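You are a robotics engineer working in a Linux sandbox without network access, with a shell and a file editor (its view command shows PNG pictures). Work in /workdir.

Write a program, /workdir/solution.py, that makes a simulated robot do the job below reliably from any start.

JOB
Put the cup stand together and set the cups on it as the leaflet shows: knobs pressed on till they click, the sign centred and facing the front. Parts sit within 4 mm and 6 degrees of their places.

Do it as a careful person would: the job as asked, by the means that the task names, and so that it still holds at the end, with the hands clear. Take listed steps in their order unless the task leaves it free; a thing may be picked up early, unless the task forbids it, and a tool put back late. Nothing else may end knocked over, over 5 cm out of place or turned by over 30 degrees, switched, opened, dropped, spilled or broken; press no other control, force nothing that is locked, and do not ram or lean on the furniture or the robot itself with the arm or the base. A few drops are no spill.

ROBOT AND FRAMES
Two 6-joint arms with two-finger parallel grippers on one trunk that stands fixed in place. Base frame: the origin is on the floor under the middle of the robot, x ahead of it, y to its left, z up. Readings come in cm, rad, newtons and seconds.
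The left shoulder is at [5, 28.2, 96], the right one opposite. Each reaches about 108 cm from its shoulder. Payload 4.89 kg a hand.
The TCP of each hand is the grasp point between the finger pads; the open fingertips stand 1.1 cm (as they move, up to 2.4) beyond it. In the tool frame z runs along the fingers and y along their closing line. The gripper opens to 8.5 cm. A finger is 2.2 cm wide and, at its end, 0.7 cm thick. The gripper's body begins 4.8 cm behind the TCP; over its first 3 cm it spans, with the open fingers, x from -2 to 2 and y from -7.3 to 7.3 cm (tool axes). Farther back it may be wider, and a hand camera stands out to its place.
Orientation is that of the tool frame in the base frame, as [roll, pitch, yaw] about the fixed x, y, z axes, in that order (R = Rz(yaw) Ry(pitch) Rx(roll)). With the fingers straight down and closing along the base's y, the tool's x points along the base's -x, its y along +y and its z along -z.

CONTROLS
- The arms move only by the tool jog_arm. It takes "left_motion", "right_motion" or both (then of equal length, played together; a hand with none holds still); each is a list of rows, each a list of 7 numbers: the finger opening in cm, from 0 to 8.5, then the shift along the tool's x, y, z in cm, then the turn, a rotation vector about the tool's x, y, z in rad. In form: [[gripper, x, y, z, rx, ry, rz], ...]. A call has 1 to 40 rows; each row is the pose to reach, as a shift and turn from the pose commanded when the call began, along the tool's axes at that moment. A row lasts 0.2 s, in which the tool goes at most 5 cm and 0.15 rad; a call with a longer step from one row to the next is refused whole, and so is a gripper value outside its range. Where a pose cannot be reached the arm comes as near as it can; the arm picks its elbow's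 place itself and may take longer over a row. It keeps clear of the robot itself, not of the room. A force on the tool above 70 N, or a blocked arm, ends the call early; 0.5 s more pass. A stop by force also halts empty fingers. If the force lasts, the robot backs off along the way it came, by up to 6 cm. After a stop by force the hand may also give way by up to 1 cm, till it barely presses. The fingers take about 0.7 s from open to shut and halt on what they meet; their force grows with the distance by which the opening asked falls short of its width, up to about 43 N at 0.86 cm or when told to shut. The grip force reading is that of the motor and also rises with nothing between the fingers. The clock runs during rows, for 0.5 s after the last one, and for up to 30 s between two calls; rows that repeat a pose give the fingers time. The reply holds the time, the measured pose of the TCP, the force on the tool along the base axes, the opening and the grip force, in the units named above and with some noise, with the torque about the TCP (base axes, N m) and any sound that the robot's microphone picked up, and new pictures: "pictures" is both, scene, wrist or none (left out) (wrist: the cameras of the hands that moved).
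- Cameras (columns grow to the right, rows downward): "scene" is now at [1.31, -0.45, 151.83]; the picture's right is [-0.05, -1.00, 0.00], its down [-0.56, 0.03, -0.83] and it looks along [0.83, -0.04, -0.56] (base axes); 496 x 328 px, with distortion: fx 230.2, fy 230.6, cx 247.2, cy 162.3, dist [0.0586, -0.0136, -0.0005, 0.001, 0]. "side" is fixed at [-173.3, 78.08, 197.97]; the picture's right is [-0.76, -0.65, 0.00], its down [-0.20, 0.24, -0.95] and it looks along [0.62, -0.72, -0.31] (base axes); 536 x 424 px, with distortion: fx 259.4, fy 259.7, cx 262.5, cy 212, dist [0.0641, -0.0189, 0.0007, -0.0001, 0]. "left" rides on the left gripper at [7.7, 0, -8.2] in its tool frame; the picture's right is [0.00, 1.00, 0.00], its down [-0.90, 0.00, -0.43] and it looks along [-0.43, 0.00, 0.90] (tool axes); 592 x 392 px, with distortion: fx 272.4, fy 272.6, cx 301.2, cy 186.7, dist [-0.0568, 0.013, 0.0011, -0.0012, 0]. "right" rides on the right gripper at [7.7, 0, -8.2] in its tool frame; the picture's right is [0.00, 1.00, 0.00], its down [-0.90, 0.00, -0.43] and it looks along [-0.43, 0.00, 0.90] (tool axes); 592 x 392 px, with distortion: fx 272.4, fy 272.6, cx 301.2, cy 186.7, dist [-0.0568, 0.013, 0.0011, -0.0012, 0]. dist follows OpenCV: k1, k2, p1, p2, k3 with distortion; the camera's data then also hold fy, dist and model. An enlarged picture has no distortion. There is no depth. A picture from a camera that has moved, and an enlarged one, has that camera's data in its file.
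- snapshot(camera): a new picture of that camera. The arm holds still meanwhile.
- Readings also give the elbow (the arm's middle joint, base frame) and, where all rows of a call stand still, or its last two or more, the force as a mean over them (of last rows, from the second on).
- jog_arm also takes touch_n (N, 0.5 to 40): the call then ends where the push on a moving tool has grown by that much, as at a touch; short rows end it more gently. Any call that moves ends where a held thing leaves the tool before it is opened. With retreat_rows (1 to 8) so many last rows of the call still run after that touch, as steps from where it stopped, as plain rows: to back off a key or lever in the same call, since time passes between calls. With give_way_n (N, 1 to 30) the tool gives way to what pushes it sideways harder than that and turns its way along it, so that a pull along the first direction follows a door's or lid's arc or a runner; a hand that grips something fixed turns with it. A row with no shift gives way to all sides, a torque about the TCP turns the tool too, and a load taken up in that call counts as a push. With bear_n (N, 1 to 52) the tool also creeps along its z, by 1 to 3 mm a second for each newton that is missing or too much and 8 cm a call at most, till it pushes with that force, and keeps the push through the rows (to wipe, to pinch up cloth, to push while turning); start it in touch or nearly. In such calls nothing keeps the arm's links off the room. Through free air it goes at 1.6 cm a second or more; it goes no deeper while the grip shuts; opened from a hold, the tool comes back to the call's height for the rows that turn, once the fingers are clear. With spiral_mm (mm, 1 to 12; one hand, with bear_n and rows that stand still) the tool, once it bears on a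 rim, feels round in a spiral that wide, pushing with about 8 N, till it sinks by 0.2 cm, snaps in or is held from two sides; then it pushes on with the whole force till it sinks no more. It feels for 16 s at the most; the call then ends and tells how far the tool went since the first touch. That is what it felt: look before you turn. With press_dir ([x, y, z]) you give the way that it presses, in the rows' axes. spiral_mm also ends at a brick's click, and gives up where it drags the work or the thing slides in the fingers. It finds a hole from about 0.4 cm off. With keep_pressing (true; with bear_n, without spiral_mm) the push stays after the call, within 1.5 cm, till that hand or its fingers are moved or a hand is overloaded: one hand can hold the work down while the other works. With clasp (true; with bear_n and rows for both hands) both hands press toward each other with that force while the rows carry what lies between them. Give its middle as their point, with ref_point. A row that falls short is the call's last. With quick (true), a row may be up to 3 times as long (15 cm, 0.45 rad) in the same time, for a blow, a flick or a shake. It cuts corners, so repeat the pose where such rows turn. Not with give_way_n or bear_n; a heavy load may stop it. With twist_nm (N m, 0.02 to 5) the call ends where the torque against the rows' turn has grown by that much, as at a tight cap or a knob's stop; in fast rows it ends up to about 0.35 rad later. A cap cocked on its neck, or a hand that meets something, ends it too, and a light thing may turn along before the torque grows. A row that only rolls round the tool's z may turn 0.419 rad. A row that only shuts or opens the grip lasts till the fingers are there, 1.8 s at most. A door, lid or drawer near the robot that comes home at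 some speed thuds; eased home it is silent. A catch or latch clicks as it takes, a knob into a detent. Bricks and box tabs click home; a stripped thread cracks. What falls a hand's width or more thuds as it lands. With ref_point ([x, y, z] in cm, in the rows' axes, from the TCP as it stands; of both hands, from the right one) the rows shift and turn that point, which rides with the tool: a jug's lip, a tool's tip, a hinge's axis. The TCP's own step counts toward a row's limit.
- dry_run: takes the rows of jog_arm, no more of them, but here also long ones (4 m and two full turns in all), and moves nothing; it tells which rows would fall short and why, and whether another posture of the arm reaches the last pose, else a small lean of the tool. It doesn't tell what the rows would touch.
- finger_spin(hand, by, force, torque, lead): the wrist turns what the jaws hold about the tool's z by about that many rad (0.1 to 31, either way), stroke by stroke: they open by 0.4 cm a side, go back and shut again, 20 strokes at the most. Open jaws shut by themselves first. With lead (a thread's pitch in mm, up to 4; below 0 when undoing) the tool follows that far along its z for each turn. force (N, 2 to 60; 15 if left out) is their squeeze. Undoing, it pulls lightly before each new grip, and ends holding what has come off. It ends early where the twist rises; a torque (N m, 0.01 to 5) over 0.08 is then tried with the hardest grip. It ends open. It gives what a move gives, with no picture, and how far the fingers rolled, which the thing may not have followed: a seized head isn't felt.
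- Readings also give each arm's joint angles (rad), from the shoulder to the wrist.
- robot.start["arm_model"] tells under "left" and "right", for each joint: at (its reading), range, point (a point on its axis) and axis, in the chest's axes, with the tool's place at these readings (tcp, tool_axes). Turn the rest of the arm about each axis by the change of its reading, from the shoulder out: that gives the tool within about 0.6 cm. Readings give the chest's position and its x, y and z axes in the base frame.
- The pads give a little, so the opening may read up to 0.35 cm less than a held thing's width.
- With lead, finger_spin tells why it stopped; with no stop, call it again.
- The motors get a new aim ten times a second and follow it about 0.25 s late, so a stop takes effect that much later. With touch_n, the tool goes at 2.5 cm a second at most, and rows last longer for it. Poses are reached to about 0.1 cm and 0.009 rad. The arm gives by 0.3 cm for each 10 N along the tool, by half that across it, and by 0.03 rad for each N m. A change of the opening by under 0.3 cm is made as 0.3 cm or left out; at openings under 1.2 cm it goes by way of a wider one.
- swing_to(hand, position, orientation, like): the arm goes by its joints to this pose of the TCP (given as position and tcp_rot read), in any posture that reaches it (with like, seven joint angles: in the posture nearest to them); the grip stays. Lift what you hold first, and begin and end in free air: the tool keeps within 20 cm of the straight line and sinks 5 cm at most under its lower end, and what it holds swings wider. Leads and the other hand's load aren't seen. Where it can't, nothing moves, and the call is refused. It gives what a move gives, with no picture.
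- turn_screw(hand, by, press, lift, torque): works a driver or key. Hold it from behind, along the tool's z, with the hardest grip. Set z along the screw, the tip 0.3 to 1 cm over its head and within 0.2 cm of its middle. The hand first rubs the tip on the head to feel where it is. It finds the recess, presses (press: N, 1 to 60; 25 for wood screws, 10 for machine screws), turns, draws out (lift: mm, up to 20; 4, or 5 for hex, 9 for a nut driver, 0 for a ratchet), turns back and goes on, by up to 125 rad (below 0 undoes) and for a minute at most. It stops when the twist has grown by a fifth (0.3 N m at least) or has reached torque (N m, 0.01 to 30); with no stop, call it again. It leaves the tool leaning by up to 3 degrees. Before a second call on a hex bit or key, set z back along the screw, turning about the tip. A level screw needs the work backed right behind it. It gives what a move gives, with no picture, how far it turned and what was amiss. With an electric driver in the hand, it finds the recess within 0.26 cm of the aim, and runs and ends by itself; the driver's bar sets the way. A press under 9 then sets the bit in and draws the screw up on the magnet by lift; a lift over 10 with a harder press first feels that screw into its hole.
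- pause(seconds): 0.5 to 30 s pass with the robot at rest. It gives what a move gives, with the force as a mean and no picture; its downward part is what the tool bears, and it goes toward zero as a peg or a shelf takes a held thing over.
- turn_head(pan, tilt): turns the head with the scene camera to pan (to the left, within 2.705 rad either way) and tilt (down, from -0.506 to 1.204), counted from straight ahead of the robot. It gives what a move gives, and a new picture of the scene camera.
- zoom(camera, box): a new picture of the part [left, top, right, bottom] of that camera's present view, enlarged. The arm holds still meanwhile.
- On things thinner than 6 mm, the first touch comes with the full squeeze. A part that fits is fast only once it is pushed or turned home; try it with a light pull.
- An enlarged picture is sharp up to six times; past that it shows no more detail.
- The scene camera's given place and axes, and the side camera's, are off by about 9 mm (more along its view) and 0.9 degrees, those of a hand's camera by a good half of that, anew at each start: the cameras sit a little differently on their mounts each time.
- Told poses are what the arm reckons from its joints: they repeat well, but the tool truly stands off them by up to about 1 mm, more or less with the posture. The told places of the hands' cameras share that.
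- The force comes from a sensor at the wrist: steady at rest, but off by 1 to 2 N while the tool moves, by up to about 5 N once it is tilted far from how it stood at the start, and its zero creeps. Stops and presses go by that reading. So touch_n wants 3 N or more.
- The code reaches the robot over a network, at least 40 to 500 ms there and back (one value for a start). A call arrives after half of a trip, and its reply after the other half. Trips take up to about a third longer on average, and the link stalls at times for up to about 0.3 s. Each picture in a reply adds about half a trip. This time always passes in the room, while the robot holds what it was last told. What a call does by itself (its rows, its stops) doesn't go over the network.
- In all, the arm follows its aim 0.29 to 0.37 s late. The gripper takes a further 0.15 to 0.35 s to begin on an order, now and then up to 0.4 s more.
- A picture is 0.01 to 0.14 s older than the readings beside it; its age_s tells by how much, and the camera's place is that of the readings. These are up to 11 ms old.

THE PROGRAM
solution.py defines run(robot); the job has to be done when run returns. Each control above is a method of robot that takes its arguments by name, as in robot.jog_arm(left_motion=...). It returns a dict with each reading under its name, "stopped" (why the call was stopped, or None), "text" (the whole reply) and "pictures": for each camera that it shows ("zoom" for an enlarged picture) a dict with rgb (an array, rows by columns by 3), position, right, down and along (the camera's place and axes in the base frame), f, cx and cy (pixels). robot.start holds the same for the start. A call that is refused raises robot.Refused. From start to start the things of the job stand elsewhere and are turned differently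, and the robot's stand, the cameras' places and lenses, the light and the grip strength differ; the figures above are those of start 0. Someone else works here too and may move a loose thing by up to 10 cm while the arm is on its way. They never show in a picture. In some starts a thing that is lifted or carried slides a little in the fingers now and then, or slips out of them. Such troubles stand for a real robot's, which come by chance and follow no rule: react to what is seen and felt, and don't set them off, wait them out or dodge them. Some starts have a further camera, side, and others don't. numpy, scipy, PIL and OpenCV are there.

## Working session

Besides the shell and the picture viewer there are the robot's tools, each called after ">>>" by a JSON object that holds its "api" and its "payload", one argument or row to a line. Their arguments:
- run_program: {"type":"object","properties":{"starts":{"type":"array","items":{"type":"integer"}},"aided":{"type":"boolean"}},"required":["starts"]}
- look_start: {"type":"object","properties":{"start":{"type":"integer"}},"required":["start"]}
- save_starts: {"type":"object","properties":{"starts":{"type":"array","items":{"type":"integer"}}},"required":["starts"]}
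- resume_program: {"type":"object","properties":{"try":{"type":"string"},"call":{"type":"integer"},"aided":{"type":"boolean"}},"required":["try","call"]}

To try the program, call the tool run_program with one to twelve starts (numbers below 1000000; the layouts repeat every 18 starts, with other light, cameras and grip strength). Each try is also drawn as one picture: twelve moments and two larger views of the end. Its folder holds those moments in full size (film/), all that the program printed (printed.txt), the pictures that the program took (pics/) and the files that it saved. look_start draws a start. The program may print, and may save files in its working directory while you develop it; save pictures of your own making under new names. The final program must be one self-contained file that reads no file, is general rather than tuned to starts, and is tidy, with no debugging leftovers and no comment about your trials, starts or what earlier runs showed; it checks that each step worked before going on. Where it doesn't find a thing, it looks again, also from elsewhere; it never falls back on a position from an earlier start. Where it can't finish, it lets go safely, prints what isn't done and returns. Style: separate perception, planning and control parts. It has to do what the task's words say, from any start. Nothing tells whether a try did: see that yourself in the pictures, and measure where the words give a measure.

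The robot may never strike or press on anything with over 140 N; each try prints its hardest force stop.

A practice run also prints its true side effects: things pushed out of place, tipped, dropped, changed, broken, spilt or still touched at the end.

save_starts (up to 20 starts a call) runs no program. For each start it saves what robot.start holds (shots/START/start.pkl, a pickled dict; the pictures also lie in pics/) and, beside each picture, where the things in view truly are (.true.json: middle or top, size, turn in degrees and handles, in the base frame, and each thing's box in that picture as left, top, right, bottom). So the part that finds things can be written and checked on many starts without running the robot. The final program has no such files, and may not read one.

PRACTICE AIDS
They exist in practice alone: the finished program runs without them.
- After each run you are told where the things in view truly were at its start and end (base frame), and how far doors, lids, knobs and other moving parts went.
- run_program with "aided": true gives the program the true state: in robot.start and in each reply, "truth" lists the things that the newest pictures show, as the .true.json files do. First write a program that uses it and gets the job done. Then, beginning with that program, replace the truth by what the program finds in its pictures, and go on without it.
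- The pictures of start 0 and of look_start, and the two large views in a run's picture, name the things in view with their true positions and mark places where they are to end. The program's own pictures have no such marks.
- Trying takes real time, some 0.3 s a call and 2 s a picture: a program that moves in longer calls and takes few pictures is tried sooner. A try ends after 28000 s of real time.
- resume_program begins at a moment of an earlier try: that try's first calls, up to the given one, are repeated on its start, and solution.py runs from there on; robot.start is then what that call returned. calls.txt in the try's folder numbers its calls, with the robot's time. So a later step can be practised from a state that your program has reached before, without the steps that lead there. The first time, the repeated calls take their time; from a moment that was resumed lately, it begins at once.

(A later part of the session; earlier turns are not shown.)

```bash
cd /workdir && sed -n 420,470p dev/src/h_job.py; cat dev/src/g_control.py dev/src/e_arm.py dev/src/f2_views.py; cat dev/wrap.py; cat dev/mk.sh dev/show.sh
```

```text
    def look_from_higher(self, hand, seat):
        self.go(hand, hand.arm.drawn_in(self.aim(hand, seat, seat.depth + HOVER + 6)))
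        if not self.measure(hand, seat, ON_TABLE, 0.8):
            raise Setback(f"the {seat.name} and its seat cannot be made out")
        self.go(hand, self.aim(hand, seat, seat.depth + HOVER))

    def insert(self, hand, seat):
        """Lowers the part into its seat and presses it home.  False, with the part lifted again, if it does not go in."""
        home, hand.sounds = self.aim(hand, seat), ""
        done = self.set_in(hand, home, seat.depth)
        proud = hand.pose[2, 3] - home[2, 3]
        if not done:
            hand.rise(seat.depth + HOVER - proud, 0.4)
        elif seat.shape is KNOB:
            for force in (20, 35, 52):
                if not hand.sounds:
                    hand.press(force, 1.4)
        elif seat.shape is not CUP and proud > 0.15:
            hand.press(12, 1.0)
        return done

    def sits_well(self, hand, seat, thing):
        """Looks at the part, from one place after another, until it is seen to sit well."""
        scene, pictures = self.scene, []
        points = np.vstack([thing.corners(), Solid.of(((-7, 7), (-7, 7), (0, 0))).moved(thing.pose).corners()])
        for view in CHECK_VIEWS:
            pictures.append(self.look_at(hand, points.mean(0), *view, points))
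            if seat.shape in (POST, SIGN) and len(pictures) < 2 or not track(scene, scene.stand(), pictures, ON_TABLE, 1.0):
                continue
            place = thing.pose = like_pose(seat.shape, scene.place_of(seat), thing.pose)
            guesses = {CUP: tilts(thing, 0.14), SIGN: nudges(thing)}.get(seat.shape, [])
            if track(scene, [thing], pictures, IN_SEAT, 0.5, guesses=guesses) and is_seated(seat, place, thing):
                thing.pose = thing.pose if seat.shape in (POST, SIGN) else place
                return True
        if not identify(scene, thing, pictures):
            scene.forget(thing)
        return False


def run(robot):
    job = Job(robot)
    try:
        job.do()
    except Setback as setback:
        print(f"Stopped, because {setback}.")
    job.finish()
    undone = collections.Counter(seat.name for seat in job.scene.empty_seats())
    if undone:
        print("Not in place:", ", ".join(f"{count} x {name}" for name, count in undone.items()))


# =============================================================================
# CONTROL
# =============================================================================

TOUCH = 5.0
CREEP = 0.12
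STILL = np.zeros(6)


class Setback(Exception):
    """A step did not work; it may be tried again after a new look."""


class Hand:
    """One arm with its gripper and its camera."""

    def __init__(self, robot, side):
        self.robot, self.side, self.arm = robot, side, Arm(side)
        self.lens = robot.start["pictures"][side]
        self.grip = WIDE
        self.mount, self.table_tint = np.eye(4), None
        self.load = self.hold = self.transfer = None
        self.sounds = ""
        self.read(robot.start)

    def read(self, reply):
        rotation = Rotation.from_euler("xyz", reply[f"{self.side}_tcp_rot"]).as_matrix()
        self.pose = pose(reply[f"{self.side}_position"], rotation)
        self.opening = reply[f"{self.side}_opening"]
        self.force, self.torque = (np.array(reply[f"{self.side}_wrist_{name}"]) for name in ("force", "torque"))
        self.stopped = reply.get("stopped")
        self.sounds += reply.get("heard") or ""
        if self.load:
            self.load.pose = self.pose @ self.hold

    def holds(self):
        """Whether the fingers stand as far apart as the part is wide.  They close further on a knob that creeps up."""
        give = 0.125 if self.transfer.thing.shape is KNOB else 0.4
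        return -give < self.opening - self.transfer.grip.width < self.transfer.grip.leeway

    def pads(self):
        """The pose at which the pads touch what they hold."""
        return self.pose @ shift(z=fingertip(self.opening) - 0.6)

    def body(self):
        """The gripper and what it holds, in the tool's frame."""
        if self.load:
            return gripper(self.opening) + self.load.shape.solid.moved(self.hold)
        return gripper(self.opening) + fingers(self.grip)

    def jog(self, rows, **options):
        rows = [[float(self.grip), *map(float, row)] for row in rows]
        try:
            self.read(self.robot.jog_arm(**{f"{self.side}_motion": rows}, pictures="none", **options))
        except self.robot.Refused as refusal:
            raise Setback(f"a move was refused: {refusal}") from refusal
        return not self.stopped

    def follow(self, poses, **options):
        """Goes through the poses, one to a row.  False if something stopped it."""
        poses = list(poses) + [poses[-1]] * (not options)
        while poses:
            rows = []
            while poses and len(rows) < 40 and (not rows or norm(rows[-1][3:]) < 2.4):
                step = inverse(self.pose) @ poses.pop(0)
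                rows.append(np.append(step[:3, 3], turn_vector(step[:3, :3])))
            if not self.jog(rows, **options):
                return False
        return True

    def move(self, goal, step=2.0, **options):
        """Goes straight to the pose, so far in each row."""
        return self.follow(self.arm.glide(self.pose, goal, step), **options)

    def rise(self, height, step=1.0):
        return self.move(shift(z=height) @ self.pose, step)

    def settle(self, goal):
        """Goes to a pose near by, and makes up for what the foot of the load then lacks."""
        for _ in range(3):
            self.move(goal, 0.3)
            if apart(self.pose @ self.hold, goal @ self.hold) < 0.035:
                break

    def sink(self, depth):
        """Goes straight down so far.  False if it met something first."""
        return depth < 0.05 or self.move(shift(z=-depth) @ self.pose, CREEP, touch_n=TOUCH)

    def creep(self, depth):
        """The same in small steps, to stop at a push that is too light to turn the load between the pads."""
        force, torque = self.force, self.torque
        for _ in range(round(depth / CREEP)):
            self.rise(-CREEP)
            if self.force[2] - force[2] > 4 or abs((self.torque - torque) @ self.pose[:3, 1]) > 0.22:
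                return False
        return True

    def set_fingers(self, opening):
        self.grip = opening
        self.jog([STILL])

    def press(self, force, seconds=0.4, **options):
        """Bears straight down with that force."""
        down = [float(value) for value in -self.pose[2, :3]]
        self.jog([STILL] * round(seconds / 0.2), bear_n=force, press_dir=down, **options)

    def picture(self, points=None):
        """A new picture from this hand's camera, enlarged around the points if there are any."""
        box = None if points is None else zoom_box(self.lens, self.pose @ CAMERA, points)
        if box:
            data = self.robot.zoom(camera=self.side, box=box)["pictures"]["zoom"]
        else:
            data = self.robot.snapshot(camera=self.side)["pictures"][self.side]
        return Picture(data, self)


# =============================================================================
# PLANNING
# =============================================================================

SLACK = 1.2
CLOSE, ROOMY = 0.7, 3.0


class Arm:
    """What an arm can reach and where its links then are."""

    def __init__(self, side):
        self.shoulder = SHOULDERS[side]
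        self.outward = 1 if side == "left" else -1

    def chain(self, position, along):
        """The wrist, the way of its link, the normal of the arm's plane and the forearm's end."""
        wrist = position - HAND_LENGTH * along
        x, y, _ = np.moveaxis(wrist - self.shoulder, -1, 0)
        heading = np.arctan2(y, x) + self.outward * np.arcsin(WRIST_OFFSET / np.maximum(np.hypot(x, y), WRIST_OFFSET))
        normal = np.stack([-np.sin(heading), np.cos(heading), 0 * heading], -1)
        link = unit(np.cross(along, normal))
        return wrist, link, normal, wrist - WRIST_LINK * link + self.outward * WRIST_OFFSET * normal

    def roll(self, poses):
        link = self.chain(poses[..., :3, 3], poses[..., :3, 2])[1]
        return np.arctan2(-(link * poses[..., :3, 1]).sum(-1), -(link * poses[..., :3, 0]).sum(-1))

    def stretch(self, position, along):
        return np.linalg.norm(self.chain(position, along)[3] - self.shoulder, axis=-1)

    def slack(self, poses):
        """How much farther the arm could stretch; far below zero where the wrist cannot turn so."""
        _, _, normal, end = self.chain(poses[..., :3, 3], poses[..., :3, 2])
        awry = (np.abs(self.roll(poses)) > ROLL_LIMIT) | (np.abs((normal * poses[..., :3, 2]).sum(-1)) > SIDEWAYS_LIMIT)
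        return np.where(awry, -99.0, UPPER_ARM + FOREARM - np.linalg.norm(end - self.shoulder, axis=-1))

    def drawn_in(self, place, slack=SLACK):
        """The pose, brought toward the shoulder as far as is needed to reach it."""
        place = place.copy()
        for _ in range(4):
            over = self.stretch(place[:3, 3], place[:3, 2]) + slack - UPPER_ARM - FOREARM
            place[:2, 3] += max(over, 0) * 1.05 * unit(self.shoulder[:2] - place[:2, 3])
        return place

    def links(self, place):
        """The wrist and the forearm as boxes."""
        wrist, link, normal, end = self.chain(place[:3, 3], place[:3, 2])
        way, span = unit(end - self.shoulder), min(norm(end - self.shoulder), UPPER_ARM + FOREARM)
        ahead = (UPPER_ARM ** 2 - FOREARM ** 2 + span ** 2) / (2 * span)
        elbow = self.shoulder + ahead * way + math.sqrt(max(UPPER_ARM ** 2 - ahead ** 2, 0)) * np.cross(way, normal)
        bend = wrist - WRIST_LINK * link

        def bar(a, b, across, radius):
            along = unit(b - a)
            frame = np.array([along, across, np.cross(along, across)]).T
            return Solid(pose((a + b) / 2, frame)[None], np.array([[norm(b - a) / 2 + radius + 1, radius, radius]]))

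        return bar(bend, wrist, place[:3, 2], 4.0) + bar(end, bend, link, 4.0) + bar(elbow, end, normal, 4.0)

    def glide(self, start, goal, step=1.0):
        """Poses in small steps from one to the other, with the wrist rolling the way that is open."""
        ends = np.array([start, goal])
        rolls = self.roll(ends)
        swing = norm(start[:3, 2] - goal[:3, 2]) + abs(rolls[1] - rolls[0]) + apart(start, goal) / 50
        count = max(1, math.ceil(max(norm(goal[:3, 3] - start[:3, 3]), swing / 0.034) / step))
        share = np.arange(1, count + 1)[:, None] / count
        position = start[:3, 3] + share * (goal[:3, 3] - start[:3, 3])
        along = unit(start[:3, 2] + share * (goal[:3, 2] - start[:3, 2]))
        link = self.chain(position, along)[1]
        roll = rolls[0] + share * (rolls[1] - rolls[0])
        x = -np.cos(roll) * link + np.sin(roll) * np.cross(along, link)
        poses = np.tile(np.eye(4), (count, 1, 1))
        poses[:, :3] = np.stack([x, np.cross(along, x), along, position], -1)
        return poses

    def solid(self, place, body):
        return body.moved(place) + self.links(place)

    def clearance(self, place, body, obstacles):
        return self.solid(place, body).gap(obstacles)

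    def ascent(self, place, level):
        """Stops on the way up to a level: straight up as far as the arm reaches, and from there drawn in."""
        column = np.array([shift(z=z) @ place for z in np.linspace(0, level - place[2, 3], 12)])
        reached = np.cumprod(self.slack(column) > SLACK).sum()
        return [*column[reached - 1:reached][:len(column) - reached], self.drawn_in(column[-1])]

    def route(self, start, goal, body, obstacles, pace):
        """A free way for the hand and its load, as poses a pace apart and closer where it is tight; or None."""
        least = min(CLOSE, *(self.clearance(end, body, obstacles) - 0.15 for end in (start, goal)))
        level = max(start[2, 3], goal[2, 3])
        for offset in ((0, 0), (0, 7), (0, -7), (-6, 0)):
            beside = shift(*offset) @ goal
            options = [[start, beside, goal]]
            for back, rise in itertools.product((0, 8, 18), (0, 3, 6, 10, 14, 19, 25)):
                up, down = self.ascent(start, level + rise), self.ascent(beside, level + rise)[::-1]
                detour = [shift(-back) @ up[-1], shift(-back) @ down[0]]
                options.append([start, *up, *detour, *down, beside, goal])
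            best, best_cost = None, math.inf
            for stops in sorted(options, key=path_length):
                if path_length(stops) >= best_cost:
                    break
                rows, cost = self.walk(stops, body, obstacles, pace, least, best_cost)
                if cost < best_cost:
                    best, best_cost = rows, cost
            if best is not None:
                return best

    def walk(self, stops, body, obstacles, pace, least, budget):
        """Paces out a path through the stops; its cost grows with its length and its tightness."""
        rows, cost = [], path_length(stops)
        gap = self.clearance(stops[0], body, obstacles)
        for start, goal in zip(stops, stops[1:]):
            if np.allclose(start, goal):
                continue
            poses, k = self.glide(start, goal), -1
            if self.slack(poses).min() < min(SLACK, *self.slack(np.array([stops[0], stops[-1]]))) - 0.4:
                return None, math.inf
            while k < len(poses) - 1:
                stride = int(np.clip(gap, 1, pace))
                k = min(k + stride, len(poses) - 1)
                gap = self.clearance(poses[k], body, obstacles)
                cost += 2 * stride * max(0.0, ROOMY - gap) ** 2
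                if gap < least or cost >= budget:
                    return None, math.inf
                rows.append(poses[k])
        return rows, cost


def path_length(stops):
    return sum(norm(b[:3, 3] - a[:3, 3]) for a, b in zip(stops, stops[1:]))


# ---- Where to look from ----

SAFE_HEIGHT = 114.0
CHECK_VIEWS = ((0, 28, 0.2), (-1.2, 30, 0.2), (1.0, 30, 0.3))
BASE_VIEWS = ((0, 36, 0.15), (-1.3, 38, 0.1), (1.2, 40, 0.1), (-0.6, 42, 0.6))


def rest_pose(arm):
    return hand_pose((50, 42 * arm.outward, SAFE_HEIGHT), 0, 0.25)


def survey_poses(arm):
    return [hand_pose((58, 42 * arm.outward - 5, SAFE_HEIGHT), 0, 0.25),
            hand_pose((62, 14 * arm.outward - 5, SAFE_HEIGHT), 0, 0.2)]


def search_views(arm, centre):
    """Further views of the table on this arm's side: the point, yaw, distance and tilt of each."""
    spots = (((-12, 8), 0.9), ((8, 25), -0.9), ((-12, 35), 0), ((10, 5), -1.2))
    return [(centre + (x, y * arm.outward, 0), yaw, 40, 0.1) for (x, y), yaw in spots]


def view_pose(arm, point, yaw, distance, tilt, floor):
    """A pose from which the camera looks at the point, leaning as far as reach needs and staying above the floor."""
    for lean in np.arange(0, 0.9, 0.1):
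        away = unit(np.append(point[:2] - arm.shoulder[:2], 0))
        rotation = turn(np.cross(away, UP) * lean) @ hand_pose((0, 0, 0), yaw * arm.outward, tilt)[:3, :3]
        sight = rotation @ CAMERA[:3, :3] @ unit((0, -0.2, 1))
        place = pose(point - distance * sight - rotation @ CAMERA[:3, 3], rotation)
        place[:3, 3] += sight / sight[2] * max(floor - gripper(WIDE).moved(place).corners()[:, 2].min(), 0)
        if arm.slack(place) > 2:
            break
    return arm.drawn_in(place)


# ======== DEV ========
import os, time, pickle, traceback, sys
from PIL import Image
np.set_printoptions(precision=2, suppress=True, linewidth=200)
_LOG = open("dev.log", "w"); _N = [0, 0]; _JOB = []; _Q = [False]
def _log(*a): print(*a, file=_LOG, flush=True)
def _six(T): return np.r_[T[:3, 3], np.degrees(turn_vector(T[:3, :3]))]
class _Robot:
    def __init__(s, r): s._r = r; s.start = r.start; s.Refused = r.Refused
    def __getattr__(s, k):
        f = getattr(s._r, k)
        def g(*a, **kw):
            r = f(*a, **kw); _N[0] += 1
            if k == "jog_arm":
                side = "left" if "left_motion" in kw else "right"; m = kw[side + "_motion"]
                o = {a: b for a, b in kw.items() if "motion" not in a and a not in ("pictures", "press_dir")}
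                extra = {a: b for a, b in r.items() if not a.startswith(("left_", "right_", "chest", "head")) and a not in ("t", "text", "pictures", "stopped", "truth") and "joints allow" not in a and "stopped in" not in a}
                _log(f" {'~' if _Q[0] else '#'}{_N[0]} t{r['t']:.0f} {side[0]} n{len(m)} g{m[-1][0]:.1f}", o or "", "->", np.array(r[side + "_position"]), "op", r[side + "_opening"], "F", r[side + "_wrist_force"], "T", r[side + "_wrist_torque"], (r["stopped"] or "").split("; the commanded")[0].replace("the force on the tool changed by as much as was asked", "TOUCH"), extra or "")
            elif k not in ("zoom", "snapshot"): _log(f" #{_N[0]} {k}", kw, r.get("stopped"))
            return r
        return g
def _overlay(p, things, others):
    im = (255 * np.clip(p.rgb * (110 / p.rgb.mean()) / 255, 0, 1) ** .8).astype(np.uint8); k = 900 / im.shape[1]
    im = cv2.resize(im, None, fx=k, fy=k, interpolation=cv2.INTER_CUBIC)
    r = visible_edges(things, others, p, p.pose[:3, 3])
    for u in p.pixels(r[:, MID]) if len(r) else []:
        cv2.circle(im, tuple(int(v) for v in np.round(((u + .5) * k - .5) * 16)), 24, (0, 255, 0), -1, cv2.LINE_AA, 4)
    return im
def _dump(things): return [(t.shape.name, t.pose.copy(), t.colour) for t in things]
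_track, _fit, _last = track, fit, [None]
def fit(*a, **k):
    _last[0] = _fit(*a, **k); return _last[0]
def track(scene, things, pictures, spread, slack, pivot=None, guesses=()):
    before = things[0].pose.copy(); P = before if pivot is None else pivot.copy()
    ok = _track(scene, things, pictures, spread, slack, pivot, guesses); m = _last[0]; _N[1] += 1
    if guesses and ok: m = _fit(things, pictures, (.01,) * 3 + (.001,) * 3, .1, scene.others(*things))
    name = f"f{_N[1]:03d}_{things[0].shape.name.replace(' ', '')}"
    _log(f"  {name} #{_N[0]} sup {m.support:.2f}/{m.weakest:.2f} n {m.seen:.0f} d", _six(inverse(P) @ (things[0].pose @ inverse(before) if ok else m.motion) @ P), "OK" if ok else "BAD")
    shown = things if ok else [t.moved(m.motion) for t in things]
    Image.fromarray(_overlay(pictures[-1], shown, scene.others(*things))).save(name + ".jpg", quality=80)
    return ok
_tl = track_load
def track_load(scene, thing, pictures, pads):
    before = thing.pose.copy(); ok = _tl(scene, thing, pictures, pads); _N[1] += 1
    m = _fit([thing], pictures, (.01,) * 3 + (.001,) * 3, .1, scene.others(thing), pads)
    name = f"f{_N[1]:03d}_held{thing.shape.name}"
    _log(f"  {name} #{_N[0]} sup {m.support:.2f}/{m.weakest:.2f} n {m.seen:.0f} d", _six(inverse(pads) @ thing.pose @ inverse(before) @ pads), "OK" if ok else "BAD")
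    Image.fromarray(_overlay(pictures[-1], [thing], scene.others(thing))).save(name + ".jpg", quality=80)
    return ok
_lower = Job.lower
def _low(self, hand, home, depth):
    _Q[0] = True; a = hand.pose @ hand.hold; n = _N[0]
    try: h = _lower(self, hand, home, depth)
    finally: _Q[0] = False
    b = home @ hand.hold
    _log(f"  peck #{n}-{_N[0]} at", (a[:3, 3] - b[:3, 3]) @ self.scene.base.pose[:3, :3], f"h {h:.2f} end", ((hand.pose @ hand.hold)[:3, 3] - b[:3, 3]) @ self.scene.base.pose[:3, :3], "F", hand.force, f"Ty {hand.torque @ hand.pose[:3, 1]:.2f}", "T" if hand.stopped else "")
    return h
Job.lower = _low
def _trace(name):
    f = getattr(Job, name)
    def g(self, *a, **k):
        d = []
        for x in a:
            if isinstance(x, Transfer): d.append(f"{x.thing.name} {x.hand.side} cost {x.cost:.1f} grip {x.grip.pose[:3, 3]} tilt {math.acos(min(1, -x.grip.pose[2, 2])):.2f}")
            if isinstance(x, Seat): d.append(f"{x.name} {x.pose[:3, 3]}")
            if isinstance(x, np.ndarray) and x.shape == (4, 4): d.append(str(x[:3, 3]))
        _log(name.upper(), *d)
        if name == "search" and self.scene.last_seen: _save(self)
        if name == "insert": home = self.aim(*a); place = self.scene.place_of(a[1]); hold = a[0].hold.copy(); n0 = _N[0]
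        try:
            r = f(self, *a, **k)
            if name == "insert": _log("  SEATED", a[1].shape.name, a[0].side, r, _N[0] - n0, (a[0].pose[:3, 3] - home[:3, 3]) @ place[:3, :3], "toolx", (home[:3, 0] @ place[:3, :3]))
            if name == "insert" and not r: _SET.append(f"#{_N[0]} retry {a[1].name}")
        except Setback as e:
            if not hasattr(e, "told"):
                e.told = 1; _log("SETBACK", e); _SET.append(f"#{_N[0]} {e}"[:100])
                if len([s for s in _SET if "retry" not in s]) > _MAXSET: raise RuntimeError("too many setbacks")
            raise
        if name in ("fill", "survey", "look_again"): _save(self)
        if name in ("survey", "look_again"): _log("  things", len(self.scene.things), "missing", sorted({s.name for s in self.scene.seats if missing(self.scene, s)}), "empty", sum(not s.part for s in self.scene.seats))
        if name == "survey": _log("  base", _six(self.scene.base.pose), [_six(h.mount) for h in self.hands])
        if name == "fill" and a[0].shape in (POST, SIGN): _log("  misfit", np.array(misfit(a[0].part, self.scene.place_of(a[0]))) * (1, 57.3) if a[0].part else None)
        return r
    setattr(Job, name, g)
_SET = []
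def _save(job):
    sc = job.scene
    pickle.dump(dict(table=sc.table, bare=sc.bare, height=sc.height, centre=sc.centre, leaflet=sc.leaflet and sc.leaflet.pose, things=_dump(sc.things), last_seen=sc.last_seen,
                     parts=[sc.things.index(s.part) if s.part else None for s in sc.seats], base=sc.things.index(sc.base),
                     hands=[(h.mount, h.table_tint, h.lens, h.grip) for h in job.hands], n=_N[0]), open(f"state_{_N[0]}.pkl", "wb"))
def _restore(job, path):
    D = pickle.load(open(path, "rb")); sc = job.scene = Scene(D["height"]); sc.table = D["table"]; sc.centre = D["centre"]; sc.bare = D["bare"]
    names = {s.name: s for s in (BASE, SIDE, SHELF, KNOB, POST, SIGN, CUP, RACK, HOLDER)}
    sc.leaflet = Thing(LEAFLET, D["leaflet"]); sc.things = [Thing(names[n], rigid(P), c) for n, P, c in D["things"]]; sc.base = sc.things[D["base"]]
    for s, k in zip(sc.seats, D["parts"]): s.part = None if k is None else sc.things[k]
    for h, (m, t, l, g) in zip(job.hands, D["hands"]): h.mount, h.table_tint, h.lens, h.grip = m, t, l, g
    _N[0] = D["n"]
_RESUME = None; _MAXSET = 6
for _n in ("survey", "take", "lift", "set_aside", "place_base", "fill", "line_up", "insert", "put_down", "lay_down", "bring", "search", "sits_well", "look_again", "find_strays", "look_from_higher", "hand_over"):
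    if hasattr(Job, _n): _trace(_n)
_init = Job.__init__
def _new(self, robot):
    if _RESUME: robot.start = dict(robot.start, pictures={"left": None, "right": None})
    _init(self, robot); _JOB.append(self)
    if _RESUME: _restore(self, _RESUME)
Job.__init__ = _new
_run = run
def run(robot):
    t0 = time.time()
    try: _run(_Robot(robot))
    except Exception:
        _log(traceback.format_exc()); print(traceback.format_exc()[-150:])
    sc = _JOB[0].scene
    print("calls", _N[0], "real", round(time.time() - t0), "setbacks", _SET)
    if sc and sc.things: pickle.dump((sc.table, sc.leaflet and sc.leaflet.pose, _dump(sc.things), [h.mount for h in _JOB[0].hands]), open("scene.pkl", "wb"))
_ident = identify
def identify(scene, thing, pictures):
    a = _six(thing.pose); r = _ident(scene, thing, pictures); _log("  identify", thing.name, a, "->", _six(thing.pose), r); return r
_face = face_shows
def face_shows(*a):
    r = _face(*a); _log("  face", r); return r
_gone = is_gone
def is_gone(scene, thing, pictures):
    r = _gone(scene, thing, pictures); _log("  gone?", thing.name, thing.pose[:3, 3], f"{_last[0].support:.2f} {_last[0].seen:.0f}", r); return r
#!/bin/bash
cd /workdir
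if [ "$1" = final ]; then cat dev/src/*.py > solution.py; else cat dev/src/*.py dev/wrap.py $1 > solution.py; fi
python -m py_compile solution.py && python -m pyflakes solution.py 2>/dev/null | grep -v "imported but\|redefinition" | head; wc -l solution.py
#!/bin/bash
# show.sh run from to : log lines between call numbers, without plain moves unless 4th arg
python - "$@" <<'PY'
import sys,re
r,a,b=sys.argv[1],int(sys.argv[2]),int(sys.argv[3]); n=0
for l in open(f'/workdir/runs/{r}/dev.log'):
    m=re.match(r' #(\d+)',l) or re.match(r'  f\d+_\w+ #(\d+)',l)
    if m: n=int(m.group(1))
    if a<=n<=b:
        if len(sys.argv)<5 and (l.startswith(" ~") or re.match(r' #\d+ t\d+ . n\d+ g[\d.]+  -> .*\] +$',l.rstrip('\n')) or l.startswith(('LIFT','LET_GO','  misfit [0. 0.]')) or (l.startswith('  gone?') and 'False' in l)): continue
        print(re.sub(' +',' ',l.rstrip())[:170])
PY
```

```bash
cd /workdir && ls; ls runs 2>/dev/null | tail; ls tries 2>/dev/null | tail -30; cat dev/off.py; cat dev/drop.py
```

```text
__pycache__
dev
pics
runs
shots
solution.py
start0
024_start172
024_start173
024_start174
024_start175
024_start176
024_start177
024_start178
024_start179
024_start180
024_start181
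"""offline helpers"""
import sys, glob, pickle, time, types
from PIL import Image
SRC=''.join(open(f).read() for f in sorted(glob.glob('/workdir/dev/src/*.py')))
exec(compile(SRC,'/tmp/all.py','exec')); open('/tmp/all.py','w').write(SRC)
np.set_printoptions(precision=2,suppress=True,linewidth=200)
def load_log(path):
    D=pickle.load(open(path,'rb')); hands={s:types.SimpleNamespace(side=s,mount=np.eye(4)) for s in('left','right')}
    pics=[]
    for d in D['log']:
        p=Picture(d['data'],hands[d['side']],fingers(d['opening']).grown(.3).moved(d['pose'])); p.tag=d['tag']; p.tool=d['pose']; pics.append(p)
    return D['truth'],hands,pics
def true_things(truth,z=73):
    out=[]
    for t in truth:
        for key,sh in (('stand base',BASE),('stepped',SIDE),('post',POST),('shelf',SHELF),('sipping cup',CUP),('cup sign',SIGN),('black knob',KNOB)):
            if key in t['name']:
                out.append(Thing(sh,upright(*t['centre'][:2],t['foot_top_z'][0],math.radians(t['yaw'])),t['name'].split()[0] if sh is CUP else ''))
    return out
def overlay(p,things,others=(),k=1.5):
    im=(255*np.clip(p.rgb*(110/p.rgb.mean())/255,0,1)**.8).astype(np.uint8); im=cv2.resize(im,None,fx=k,fy=k,interpolation=cv2.INTER_CUBIC)
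    if things:
        r=visible_edges(things,others,p,p.pose[:3,3])
        for u in p.pixels(r[:,MID]) if len(r) else []: cv2.circle(im,tuple(np.round(((u+.5)*k-.5)*16).astype(int)),20,(0,255,0),-1,cv2.LINE_AA,4)
    return im
def sheet(ims,cols,path='/tmp/s.png',w=None):
    w=w or ims[0].shape[1]; h=int(ims[0].shape[0]*w/ims[0].shape[1])
    ims=[cv2.resize(i,(w,h),interpolation=cv2.INTER_AREA) for i in ims]
    while len(ims)%cols: ims.append(ims[0]*0)
    Image.fromarray(np.vstack([np.hstack(ims[i:i+cols]) for i in range(0,len(ims),cols)])).save(path)
def six(T): return np.r_[T[:3,3],np.degrees(turn_vector(T[:3,:3]))]
def load_scenes():
    out={}; names={s.name:s for s in (BASE,SIDE,SHELF,KNOB,POST,SIGN,CUP,RACK,HOLDER)}
    for k,(table,leaf,things) in pickle.load(open('/workdir/dev/scenes.pkl','rb')).items():
        sc=Scene(73.); sc.bare=GRID[...,1]<46; sc.table=table; sc.leaflet=Thing(LEAFLET,leaf); sc.things=[Thing(names[n],P.copy(),c) for n,P,c in things]; sc.base=sc.things[0]; sc.centre=sc.base.pose[:2,3].copy()
        for t in sc.things:
            if t.shape is SIGN and t.pose[0,1]<0: t.pose=t.pose@upright(0,0,0,math.pi)
        out[k]=sc
    return out
ARMS=[types.SimpleNamespace(side=s,arm=Arm(s)) for s in('left','right')]
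import json
NAMES={s.name:s for s in (BASE,SIDE,SHELF,KNOB,POST,SIGN,CUP,RACK,HOLDER)}
def load_pic(path,mount,opening,side='left',tint=None):
    d=json.load(open(path[:-4]+'.json')); d['rgb']=np.asarray(Image.open(path).convert('RGB'))
    tool=rigid(pose(d['position'],np.array([d['right'],d['down'],d['along']]).T))@inverse(CAMERA)
    h=types.SimpleNamespace(side=side,mount=mount,table_tint=tint,pose=tool,opening=opening)
    p=Picture(d,h); p.tool=tool; return p
def load_state(path):
    D=pickle.load(open(path,'rb')); sc=Scene(D['height']); sc.table=D['table']; sc.centre=D['centre']; sc.bare=D.get('bare',np.ones(GRID.shape[:2],bool)); sc.leaflet=Thing(LEAFLET,D['leaflet'])
    sc.things=[Thing(NAMES[n],rigid(P),c) for n,P,c in D['things']]; sc.base=sc.things[D['base']]
    for s,k in zip(sc.seats,D['parts']): s.part=None if k is None else sc.things[k]
    sc.last_seen=D.get('last_seen',{})
    return sc,D['hands']
def load_survey(run):
    hands={s:types.SimpleNamespace(side=s,mount=np.eye(4),table_tint=None) for s in('left','right')}; out=[]
    fs=[f for f in sorted(glob.glob(f'/workdir/runs/{run}/pics/*.png')) if '/000_' not in f]
    for f,side in zip(fs,'llrrllllrrrr'):
        p=load_pic(f,None,8.5); p.hand=hands['left' if side=='l' else 'right']; out.append(p)
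    return hands,out
import re,functools
@functools.cache
def pic_files(run):
    calls=[int(l.split()[0]) for l in open(f'/workdir/runs/{run}/calls.txt') if l.split()[-1] in('zoom','snapshot')]
    fs=[f for f in sorted(glob.glob(f'/workdir/runs/{run}/pics/*.png'),key=lambda f:int(f.split('/')[-1].split('_')[0])) if '/000_' not in f]
    return dict(zip(calls,fs))
def state_before(run,call):
    fs=[f for f in glob.glob(f'/workdir/runs/{run}/state_*.pkl') if int(f.split('_')[-1][:-4])<=call]
    return load_state(max(fs,key=lambda f:int(f.split('_')[-1][:-4])))
def pic_at(run,call):
    """the picture of that call, with the hand that moved last"""
    for l in open(f'/workdir/runs/{run}/dev.log'):
        m=re.match(r' #(\d+) t\d+ (.) n.* op ([\d.]+)',l)
        if m and int(m.group(1))<call: s,op=m.group(2),float(m.group(3))
    sc,hands=state_before(run,max(call,70)); k=int(s=='r')
    p=load_pic(pic_files(run)[call],hands[k][0],op,['left','right'][k],hands[k][1]); p.opening=op; return p
def held_cases(shape,runs):
    out=[]
    for run in runs:
        first=False
        for l in open(f'/workdir/runs/{run}/dev.log'):
            m=re.match(r'BRING (.*?) (left|right) cost \S+ grip \[(.*?)\] tilt (\S+)',l)
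            if m:
                name=m.group(1); pos=np.array(m.group(3).split(),float); first=name.endswith(shape.name)
                if first: g=min(grips(shape),key=lambda g:norm(g.pose[:3,3]-pos)+abs(math.acos(min(1,-g.pose[2,2]))-float(m.group(4)))); tilt=float(m.group(4))*np.sign(g.pose[0,2]+1e-9)
            m=re.match(r'  f\d+_held\w+ #(\d+)',l)
            if m and first: out.append((run,int(m.group(1)),name,g,tilt)); first=False
    return out
RUNS16=[f'016_start{k}' for k in (114,115,118,119,121,122,124)]

# ---- practice only: let parts go on the way, to rehearse the recovery; knobs and cups are left out ----
_MAXSET = 12
_rng = np.random.default_rng(); _DROPS = []
_empty = Scene.empty_seats
Scene.empty_seats = lambda self: [s for s in _empty(self) if s.shape in _WANT]
_KINDS = [[SIDE, SHELF], [POST, SIGN], [POST, SIGN]]
_pick = _KINDS[_rng.integers(len(_KINDS))]
_WANT = (SIDE, SHELF, POST, SIGN) if POST in _pick else (SIDE, SHELF)
_DROPS = {SIDE: [_rng.integers(2)], SHELF: [_rng.integers(2), 2 + _rng.integers(2)], POST: [_rng.integers(2)], SIGN: [0]}
_count = collections.Counter(); _armed = [None]
_bring = Job.bring
def _br(self, transfer, seat):
    sh = transfer.thing.shape
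    _armed[0] = transfer.thing if sh in _pick and _count[sh] in _DROPS[sh] else None; _count[sh] += 1
    return _bring(self, transfer, seat)
Job.bring = _br
_follow = Hand.follow
def _fo(self, poses, **o):
    poses = list(poses)
    if self.load and self.load is _armed[0] and len(poses) > 8:
        _armed[0] = None; k = int(len(poses) * _rng.uniform(.1, .95)) + 1
        _follow(self, poses[:k], **o); _log("DROP", self.load.name, _six(self.load.pose)); _SET.append(f"#{_N[0]} retry DROP {self.load.name}")
        self.set_fingers(self.opening + .6); self.jog([STILL] * 3); self.set_fingers(0); self.stopped = "dropped"
        return False
    return _follow(self, poses, **o)
Hand.follow = _fo
```

```bash
cd /workdir && dev/show.sh 024_start176 40 135 all | cut -c1-190; echo; cat runs/024_start176/printed.txt; ls runs/024_start176 | head -30 | tr '\n' ' '
```

```text
 #40 t128 l n7 g3.5 {'touch_n': 5.0} -> [69.51 11.64 75.64] op 3.56 F [-0.3, -0.1, -0.1] T [0.04, -0.06, 0.01]
 #41 t129 l n1 g0.0 -> [69.51 11.64 75.64] op 1.8 F [-0.7, 0.2, 0.0] T [0.0, -0.14, 0.0]
LIFT
 #42 t131 l n7 g0.0 -> [69.52 11.62 78.66] op 1.8 F [-0.7, -0.3, -1.0] T [0.05, -0.11, 0.0]
PUT_DOWN [70. 37.2 73.03]
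 #43 t136 l n16 g0.0 -> [69.9 37.22 81.59] op 1.8 F [-0.9, -0.4, -0.8] T [0.08, -0.16, -0.02]
 #44 t138 l n3 g0.0 {'touch_n': 12.5} -> [70.04 37.22 77.02] op 1.8 F [0.0, -0.5, 0.4] T [0.09, 0.0, 0.01]
 f003_heldknob #45 sup 1.00/1.00 n 8 d [-0. -0.01 0.02 -0. -0.01 -0. ] OK
 #46 t140 l n2 g0.0 -> [69.97 37.12 76.93] op 1.8 F [0.1, -0.5, -0.6] T [0.08, 0.0, 0.0]
 #47 t141 l n2 g0.0 -> [69.97 37.23 77.05] op 1.8 F [-0.6, 0.3, -0.8] T [-0.02, -0.07, 0.0]
 #48 t145 l n15 g0.0 {'touch_n': 5.0} -> [69.99 37.24 75.65] op 1.8 F [-0.8, 0.4, 0.8] T [-0.07, -0.11, 0.0] stopped in row 15 (left hand): TOUCH
 #49 t146 l n1 g3.5 -> [70. 37.25 75.65] op 3.48 F [-0.4, 1.0, 0.3] T [-0.13, -0.07, 0.0]
 #50 t148 l n6 g3.5 -> [69.95 37.26 80.13] op 3.48 F [-0.4, -0.1, -0.1] T [0.03, -0.06, -0.02]
 f004_knob #51 sup 1.00/1.00 n 24 d [-0. 0.01 0. 0. 0. 2.18] OK
SET_ASIDE knob left cost 0.4 grip [0. 0. 2.64] tilt 0.00
TAKE knob left cost 0.4 grip [0. 0. 2.64] tilt 0.00
 #52 t155 l n18 g3.5 -> [72.71 -1.38 80.03] op 3.48 F [0.1, 0.6, 0.3] T [-0.1, 0.03, -0.01]
 f005_knob #53 sup 0.99/0.98 n 24 d [ 0.02 0.06 0. 0. 0. -2.76] OK
 #54 t157 l n3 g3.5 -> [72.6 -1.25 78.69] op 3.48 F [-0.2, -0.2, -0.3] T [0.03, -0.03, 0.01]
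 #55 t159 l n7 g3.5 {'touch_n': 5.0} -> [72.52 -1.32 75.65] op 3.48 F [-0.6, -0.2, 0.1] T [0.01, -0.1, 0.02]
 #56 t160 l n1 g0.0 -> [72.52 -1.31 75.65] op 1.8 F [-0.3, 0.0, 0.2] T [0.01, -0.05, 0.01]
LIFT
 #57 t163 l n7 g0.0 -> [72.47 -1.32 78.66] op 1.8 F [-1.0, -0.2, -0.7] T [0.05, -0.13, -0.01]
PUT_DOWN [ 71.2 -14. 73.03]
 #58 t166 l n15 g0.0 -> [ 71.36 -12.12 78.64] op 0.0 F [0.0, 0.4, -0.4] T [-0.06, 0.0, -0.02] stopped in row 12 (left hand): the held thing left the tool
SETBACK stopped in row 12 (left hand): the held thing left the tool; the commanded pose is now the measured one
 #59 t167 l n1 g0.0 -> [ 71.36 -12.13 78.65] op 0.0 F [-0.4, 0.5, -0.2] T [-0.07, -0.05, -0.01]
 #60 t168 l n1 g3.5 -> [ 71.36 -12.13 78.65] op 3.48 F [-0.3, 0.4, 0.0] T [-0.06, -0.04, -0.01]
 #61 t170 l n6 g3.5 -> [ 71.37 -12.11 83.17] op 3.48 F [-0.4, -0.4, -1.0] T [0.07, -0.05, -0.01]
LAY_DOWN
LAY_DOWN
LOOK_AGAIN
 #62 t174 l n17 g3.5 -> [ 58.05 36.97 114.08] op 3.48 F [-0.6, -0.1, -0.4] T [0.03, -0.12, -0.02]
 #64 t177 l n10 g3.5 -> [ 62.1 9.01 113.95] op 3.48 F [-0.1, 0.8, -0.3] T [-0.09, 0.0, -0.04]
 #66 t181 l n12 g3.5 -> [ 50.15 42.01 113.91] op 3.48 F [-0.6, -0.2, -0.9] T [0.06, -0.11, 0.0]
 #67 t182 r n4 g8.5 -> [ 58.01 -46.98 113.97] op 8.52 F [0.7, 1.1, 0.0] T [-0.17, 0.13, -0.06]
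 #69 t186 r n10 g8.5 -> [ 62.05 -18.97 113.89] op 8.52 F [0.4, 0.3, -0.2] T [-0.06, 0.06, -0.01]
 f006_base #70 sup 0.96/0.88 n 883 d [ 0.08 -0.02 0. 0. 0. 0.06] OK
 f007_rack #70 sup 0.87/0.81 n 1508 d [ 0.01 0. 0. 0. 0. -0.02] OK
 f008_signholder #70 sup 0.71/0.54 n 495 d [-0.02 0.04 0. 0. 0. -0.04] OK
 gone? side [ 93.79 -17.29 74.53] 0.87 340 False
 gone? side [ 93.51 -22.89 74.53] 0.88 302 False
 gone? post [ 80.8 -16.66 73.53] 0.90 279 False
 gone? post [ 80.53 -22.26 73.53] 0.90 257 False
 gone? sign [ 70.6 -30.88 73.63] 0.66 310 False
 f009_shelf #70 sup 0.74/0.71 n 404 d [ 0.02 -0.02 0. 0. 0. 0.02] OK
 f010_shelf #70 sup 0.78/0.74 n 383 d [-0. -0.02 0. 0. 0. 0.03] OK
 f011_shelf #70 sup 0.73/0.71 n 340 d [ 0. 0.03 0. 0. 0. -0.09] OK
 f012_cup #70 sup 0.96/0.93 n 163 d [-0. -0.03 0. 0. 0. 1.55] OK
 f013_cup #70 sup 0.88/0.86 n 179 d [-0.01 -0.01 0. 0. 0. -2.26] OK
 f014_cup #70 sup 0.90/0.86 n 157 d [-0.01 -0.02 0. 0. 0. 3.78] OK
 f015_cup #70 sup 0.91/0.84 n 167 d [-0.05 -0.02 0. 0. 0. -0.26] OK
 f016_cup #70 sup 0.77/0.73 n 176 d [-0.01 -0.03 0. 0. 0. -0.28] OK
 f017_cup #70 sup 0.62/0.56 n 180 d [ 0.02 -0.02 0. 0. 0. -3.47] OK
 f018_knob #70 sup 1.00/1.00 n 96 d [-0. -0. 0. 0. 0. 0.69] OK
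 f019_knob #70 sup 1.00/1.00 n 96 d [ 0. -0.01 0. 0. 0. 0.52] OK
 f020_knob #70 sup 1.00/1.00 n 85 d [-0. -0.02 0. 0. 0. 1.11] OK
 f021_knob #70 sup 1.00/1.00 n 48 d [-0.04 -0.09 0. 0. 0. -0.68] OK
 f022_knob #70 sup 1.00/1.00 n 96 d [-0. -0.01 0. 0. 0. -0.1 ] OK
SEARCH
FIND_STRAYS knob [-10. 4.5 12.4]
 #71 t198 r n6 g8.5 -> [ 66.64 -15.5 95.81] op 8.52 F [0.0, 1.0, 0.1] T [-0.13, 0.03, -0.04]
 #73 t202 r n14 g8.5 -> [ 69.5 -19.74 95.83] op 8.52 F [0.2, 0.5, -0.3] T [-0.09, 0.06, 0.03]
 #75 t208 r n25 g8.5 -> [67.22 -9.68 95.89] op 8.52 F [0.3, 1.6, -0.2] T [-0.21, 0.01, -0.09]
 f023_knob #76 sup 0.94/0.83 n 68 d [ 0.12 -0.09 0.07 -8.55 -2.99 3.07] OK
 f024_knob #76 sup 0.94/0.85 n 68 d [ 0.03 -0.01 -0.01 -0.64 -1.63 -0.53] OK
 identify knob [ 70.19 -16.04 73.99 -23.19 92.33 24.28] -> [ 70.29 -16.1 73.82 -26.65 86.81 34.32] True
 #77 t215 r n18 g8.5 -> [ 58.18 -30.9 97.86] op 8.52 F [-0.3, 2.1, 0.3] T [-0.27, 0.04, -0.15]
 face 0.37453320622444153
 f025_sign #78 sup 1.00/1.00 n 110 d [-0.03 0.04 0. 0. 0. 0.02] OK
 things 23 missing [] empty 20
FILL side [-10. -1.5 1.2]
PLACE_BASE
SET_ASIDE knob left cost 0.5 grip [0. 0. 2.64] tilt 0.00
TAKE knob left cost 0.5 grip [0. 0. 2.64] tilt 0.00
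 #79 t247 r n8 g8.5 -> [ 49.98 -42.02 114.03] op 8.52 F [1.1, 0.9, -0.6] T [-0.13, 0.14, -0.03]
 #80 t250 l n9 g3.5 -> [66.35 24.32 93.08] op 3.48 F [0.0, 1.1, -0.8] T [-0.15, 0.0, -0.02]
 #81 t259 l n5 g3.5 {'touch_n': 12.5} -> [76.57 13.28 80.23] op 3.48 F [0.2, -0.2, -0.3] T [0.04, 0.03, -0.01]
 f026_knob #82 sup 1.00/1.00 n 24 d [ 0. 0.05 0. 0. 0. -0.91] OK
 #83 t260 l n3 g3.5 -> [76.58 13.31 78.72] op 3.48 F [-0.3, 0.4, -0.2] T [-0.06, -0.04, -0.01]
 #84 t263 l n7 g3.5 {'touch_n': 5.0} -> [76.64 13.24 75.69] op 3.48 F [0.1, 0.0, -0.3] T [0.01, 0.04, 0.0]
 #85 t264 l n1 g0.0 -> [76.64 13.24 75.68] op 1.8 F [0.0, -0.3, -0.1] T [0.05, 0.02, 0.0]
LIFT
 #86 t266 l n7 g0.0 -> [76.59 13.25 78.62] op 1.8 F [-1.2, 0.4, -0.8] T [-0.01, -0.16, -0.02]
PUT_DOWN [76.4 38. 73.03]
 #87 t272 l n25 g0.0 -> [76.37 38. 81.64] op 1.8 F [0.1, -1.3, -0.2] T [0.18, 0.01, -0.01]
 #88 t275 l n3 g0.0 {'touch_n': 12.5} -> [76.38 37.99 76.99] op 1.8 F [-0.3, -0.2, -0.1] T [0.05, -0.04, -0.02]
 f027_heldknob #89 sup 1.00/1.00 n 9 d [ 0.11 -0.02 0.06 0. -0. -0. ] OK
 #90 t276 l n2 g0.0 -> [76.47 38.09 77.02] op 1.8 F [-0.8, -0.7, 0.0] T [0.13, -0.11, -0.01]
 #91 t278 l n3 g0.0 -> [76.48 38.1 77.02] op 1.8 F [-0.8, 0.3, -0.4] T [-0.01, -0.13, 0.0]
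 #92 t281 l n15 g0.0 {'touch_n': 5.0} -> [76.4 38.08 75.69] op 1.8 F [-0.3, 0.5, 0.4] T [-0.05, -0.01, 0.0] stopped in row 15 (left hand): TOUCH
 #93 t283 l n1 g3.5 -> [76.4 38.08 75.69] op 3.48 F [-0.1, 0.4, 0.1] T [-0.02, 0.01, 0.0]
 #94 t285 l n6 g3.5 -> [76.4 38.11 80.13] op 3.48 F [0.2, -0.6, -1.0] T [0.11, 0.01, -0.04]
 f028_knob #95 sup 1.00/1.00 n 24 d [-0.07 0.02 0. 0. 0. 2.53] OK
SET_ASIDE knob right cost 0.1 grip [0. 0. 2.64] tilt 0.00
TAKE knob right cost 0.1 grip [0. 0. 2.64] tilt 0.00
 #96 t292 l n17 g3.5 -> [ 49.93 42.04 113.96] op 3.48 F [-0.6, 0.9, -0.2] T [-0.09, -0.07, -0.03]
 #97 t297 r n18 g3.5 -> [77.68 -5.71 95.02] op 3.52 F [0.7, 0.3, -0.5] T [-0.08, 0.09, -0.01]
 #98 t304 r n7 g3.5 {'touch_n': 12.5} -> [77.72 -5.76 80.19] op 3.52 F [0.5, 1.1, -0.7] T [-0.16, 0.09, 0.01]
 f029_knob #99 sup 1.00/1.00 n 24 d [-0.01 0.07 0. 0. 0. 2.42] OK
 #100 t305 r n3 g3.5 -> [77.7 -5.69 78.69] op 3.52 F [0.9, 0.5, -0.8] T [-0.08, 0.13, 0.01]
 #101 t308 r n7 g3.5 {'touch_n': 5.0} -> [77.67 -5.67 75.68] op 3.52 F [-0.6, 1.0, 0.4] T [-0.15, -0.07, 0.01]
 #102 t309 r n1 g0.0 -> [77.66 -5.69 75.68] op 1.8 F [-0.2, 1.1, 0.1] T [-0.17, 0.0, 0.0]
LIFT
 #103 t311 r n7 g0.0 -> [77.7 -5.64 78.65] op 1.8 F [0.5, 0.7, -0.6] T [-0.11, 0.06, -0.04]
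PUT_DOWN [ 82.8 -31.6 73.03]
 #104 t315 r n30 g0.0 -> [ 71.09 -13.27 92.68] op 0.0 F [0.2, 0.8, -0.4] T [-0.1, 0.06, 0.02] stopped in row 16 (right hand): the held thing left the tool {'heard': 'thud
SETBACK stopped in row 16 (right hand): the held thing left the tool; the commanded pose is now the measured one
LAY_DOWN
 #105 t316 r n1 g0.0 -> [ 71.07 -13.31 92.67] op 0.0 F [0.1, 0.2, -0.4] T [-0.03, 0.04, 0.0] {'heard': 'thud, thud'}
 #106 t318 r n1 g3.5 -> [ 71.07 -13.31 92.67] op 3.48 F [0.0, 0.3, -0.4] T [-0.02, 0.04, 0.0]
 #107 t320 r n6 g3.5 -> [ 71.07 -13.32 97.18] op 3.48 F [0.6, 1.0, -0.5] T [-0.13, 0.12, 0.01]
LAY_DOWN
LOOK_AGAIN
 #108 t323 r n12 g3.5 -> [ 50.06 -42.06 113.93] op 3.48 F [1.2, 1.2, -0.1] T [-0.15, 0.21, -0.06]
 #109 t324 l n4 g3.5 -> [ 57.99 37.05 113.96] op 3.48 F [-0.9, 0.0, 0.5] T [0.04, -0.08, -0.01]
 #111 t328 l n10 g3.5 -> [ 62. 8.96 114.05] op 3.48 F [-0.6, 0.1, 0.3] T [0.03, -0.04, -0.03]
 #113 t331 l n12 g3.5 -> [ 50.06 42.06 113.9 ] op 3.48 F [-0.5, -0.9, 0.7] T [0.16, -0.02, 0.01]
 #114 t332 r n4 g3.5 -> [ 58.06 -46.97 114.02] op 3.48 F [0.3, 1.7, 0.5] T [-0.22, 0.07, -0.03]
 #116 t336 r n10 g3.5 -> [ 61.94 -18.92 113.99] op 3.48 F [0.3, -0.2, 0.1] T [0.03, 0.05, 0.0]
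 f030_base #117 sup 0.96/0.89 n 856 d [-0.01 0. 0. 0. 0. 0.03] OK
 f031_rack #117 sup 0.88/0.80 n 1609 d [-0.02 -0.01 0. 0. 0. 0.01] OK
 f032_signholder #117 sup 0.72/0.55 n 496 d [-0.01 0.02 0. 0. 0. 0.03] OK
 gone? side [ 93.77 -17.27 74.53] 0.86 385 False
 gone? side [ 93.5 -22.87 74.53] 0.87 360 False
 gone? post [ 80.79 -16.64 73.53] 0.88 278 False
 gone? post [ 80.52 -22.24 73.53] 0.90 256 False
 gone? sign [ 70.62 -30.86 73.63] 0.69 312 False
 f033_shelf #117 sup 0.74/0.71 n 403 d [-0.01 0.01 0. 0. 0. 0.05] OK
 f034_shelf #117 sup 0.75/0.72 n 382 d [ 0.01 -0. 0. 0. 0. 0.01] OK
 f035_shelf #117 sup 0.74/0.72 n 346 d [0.01 0. 0. 0. 0. 0.03] OK
 f036_cup #117 sup 0.93/0.85 n 74 d [ 0.07 -0. 0. 0. 0. -0.27] OK
 f037_cup #117 sup 0.91/0.87 n 178 d [ 0.02 0.02 0. 0. 0. -1.01] OK
 f038_cup #117 sup 0.90/0.83 n 157 d [0.02 0.03 0. 0. 0. 0.36] OK
 f039_cup #117 sup 0.91/0.86 n 108 d [ 0.11 -0.03 0. 0. 0. -1.48] OK
 f040_cup #117 sup 0.75/0.73 n 175 d [ 0.04 0.01 0. 0. 0. -1.56] OK
 f041_cup #117 sup 0.67/0.64 n 180 d [-0.05 0.02 0. 0. 0. -3.08] OK
 f042_knob #117 sup 1.00/1.00 n 96 d [-0.01 0. 0. 0. 0. 0.92] OK
 f043_knob #117 sup 1.00/1.00 n 96 d [-0. -0. 0. 0. 0. -0.7] OK
 f044_knob #117 sup 1.00/1.00 n 66 d [-0.03 -0.01 0. 0. 0. 0.68] OK
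 f045_knob #117 sup 1.00/1.00 n 48 d [-0. -0.02 0. 0. 0. -1.37] OK
 f046_knob #117 sup 0.94/0.85 n 86 d [-0. -0.02 -0.04 1.15 -0.1 -0.02] OK
SEARCH
FIND_STRAYS knob [-10. 4.5 12.4]
 #118 t348 r n7 g3.5 -> [ 69.69 -29.91 95.86] op 3.48 F [-0.5, 0.4, -0.2] T [-0.06, -0.05, -0.01]
 #120 t352 r n14 g3.5 -> [ 72.44 -33.86 95.87] op 3.48 F [0.0, 0.6, -0.2] T [-0.09, 0.03, -0.02]
 #122 t358 r n25 g3.5 -> [ 70.28 -24.12 95.9 ] op 3.48 F [-0.3, 0.8, -0.3] T [-0.1, -0.05, 0.0]
 f047_knob #123 sup 0.17/0.12 n 51 d [-0.13 0.81 -0.32 -0.2 2.17 0.9 ] BAD
 f048_knob #123 sup 0.18/0.04 n 63 d [-0.1 0.46 -0.11 -1.94 0.53 -2.2 ] BAD
 identify knob [ 73.97 -30.85 74.21 -71.2 71.64 67.79] -> [ 73.97 -30.85 74.21 -71.2 71.64 67.79] False
 #124 t365 r n18 g3.5 -> [ 49.98 -41.98 114.03] op 3.48 F [0.0, 0.4, -0.4] T [-0.03, 0.0, -0.02]
 #125 t370 l n21 g3.5 -> [ 79.36 5.94 103.32] op 3.48 F [0.5, 0.2, 0.6] T [-0.02, 0.09, -0.04]
 #127 t376 l n24 g3.5 -> [ 93.57 32.1 101.96] op 3.48 F [-1.3, -0.1, -0.3] T [0.04, -0.18, 0.0]
 #129 t379 l n12 g3.5 -> [ 77.57 37.16 103.28] op 3.48 F [-0.7, 0.0, -1.0] T [0.04, -0.11, -0.01]
 #131 t383 l n15 g3.5 -> [ 94.48 14.8 100.87] op 3.48 F [-1.7, 1.4, -0.7] T [-0.16, -0.24, -0.01]
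FIND_STRAYS knob [-10. 4.5 12.4]
 #133 t392 l n16 g3.5 -> [ 49.99 42.14 113.91] op 3.48 F [0.1, -0.2, -0.8] T [0.06, -0.04, 0.01]
 #134 t397 r n22 g3.5 -> [ 79.44 -1.87 103.47] op 3.48 F [0.7, 1.0, -0.5] T [-0.13, 0.09, -0.03]

 many setbacks")
                                                             ^^^^^^^^^^^^^^^^^^^^^^^^^^^^^^^^^^^^^^^
RuntimeError: too many setbacks

calls 503 real 2989 setbacks ['#58 stopped in row 12 (left hand): the held thing left the tool; the commanded pose is now the measu', '#104 stopped in row 16 (right hand): the held thing left the tool; the commanded pose is now the mea', '#188 the base is not where it was', '#315 the side is not seen to sit well', '#432 a knob was not found', '#461 a knob was not found', '#503 a knob was not found']
calls.txt dev.log f001_sign.jpg f002_knob.jpg f003_heldknob.jpg f004_knob.jpg f005_knob.jpg f006_base.jpg f007_rack.jpg f008_signholder.jpg f009_shelf.jpg f010_shelf.jpg f011_shelf.jpg f012_cup.jpg f013_cup.jpg f014_cup.jpg f015_cup.jpg f016_cup.jpg f017_cup.jpg f018_knob.jpg f019_knob.jpg f020_knob.jpg f021_knob.jpg f022_knob.jpg f023_knob.jpg f024_knob.jpg f025_sign.jpg f026_knob.jpg f027_heldknob.jpg f028_knob.jpg 
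```

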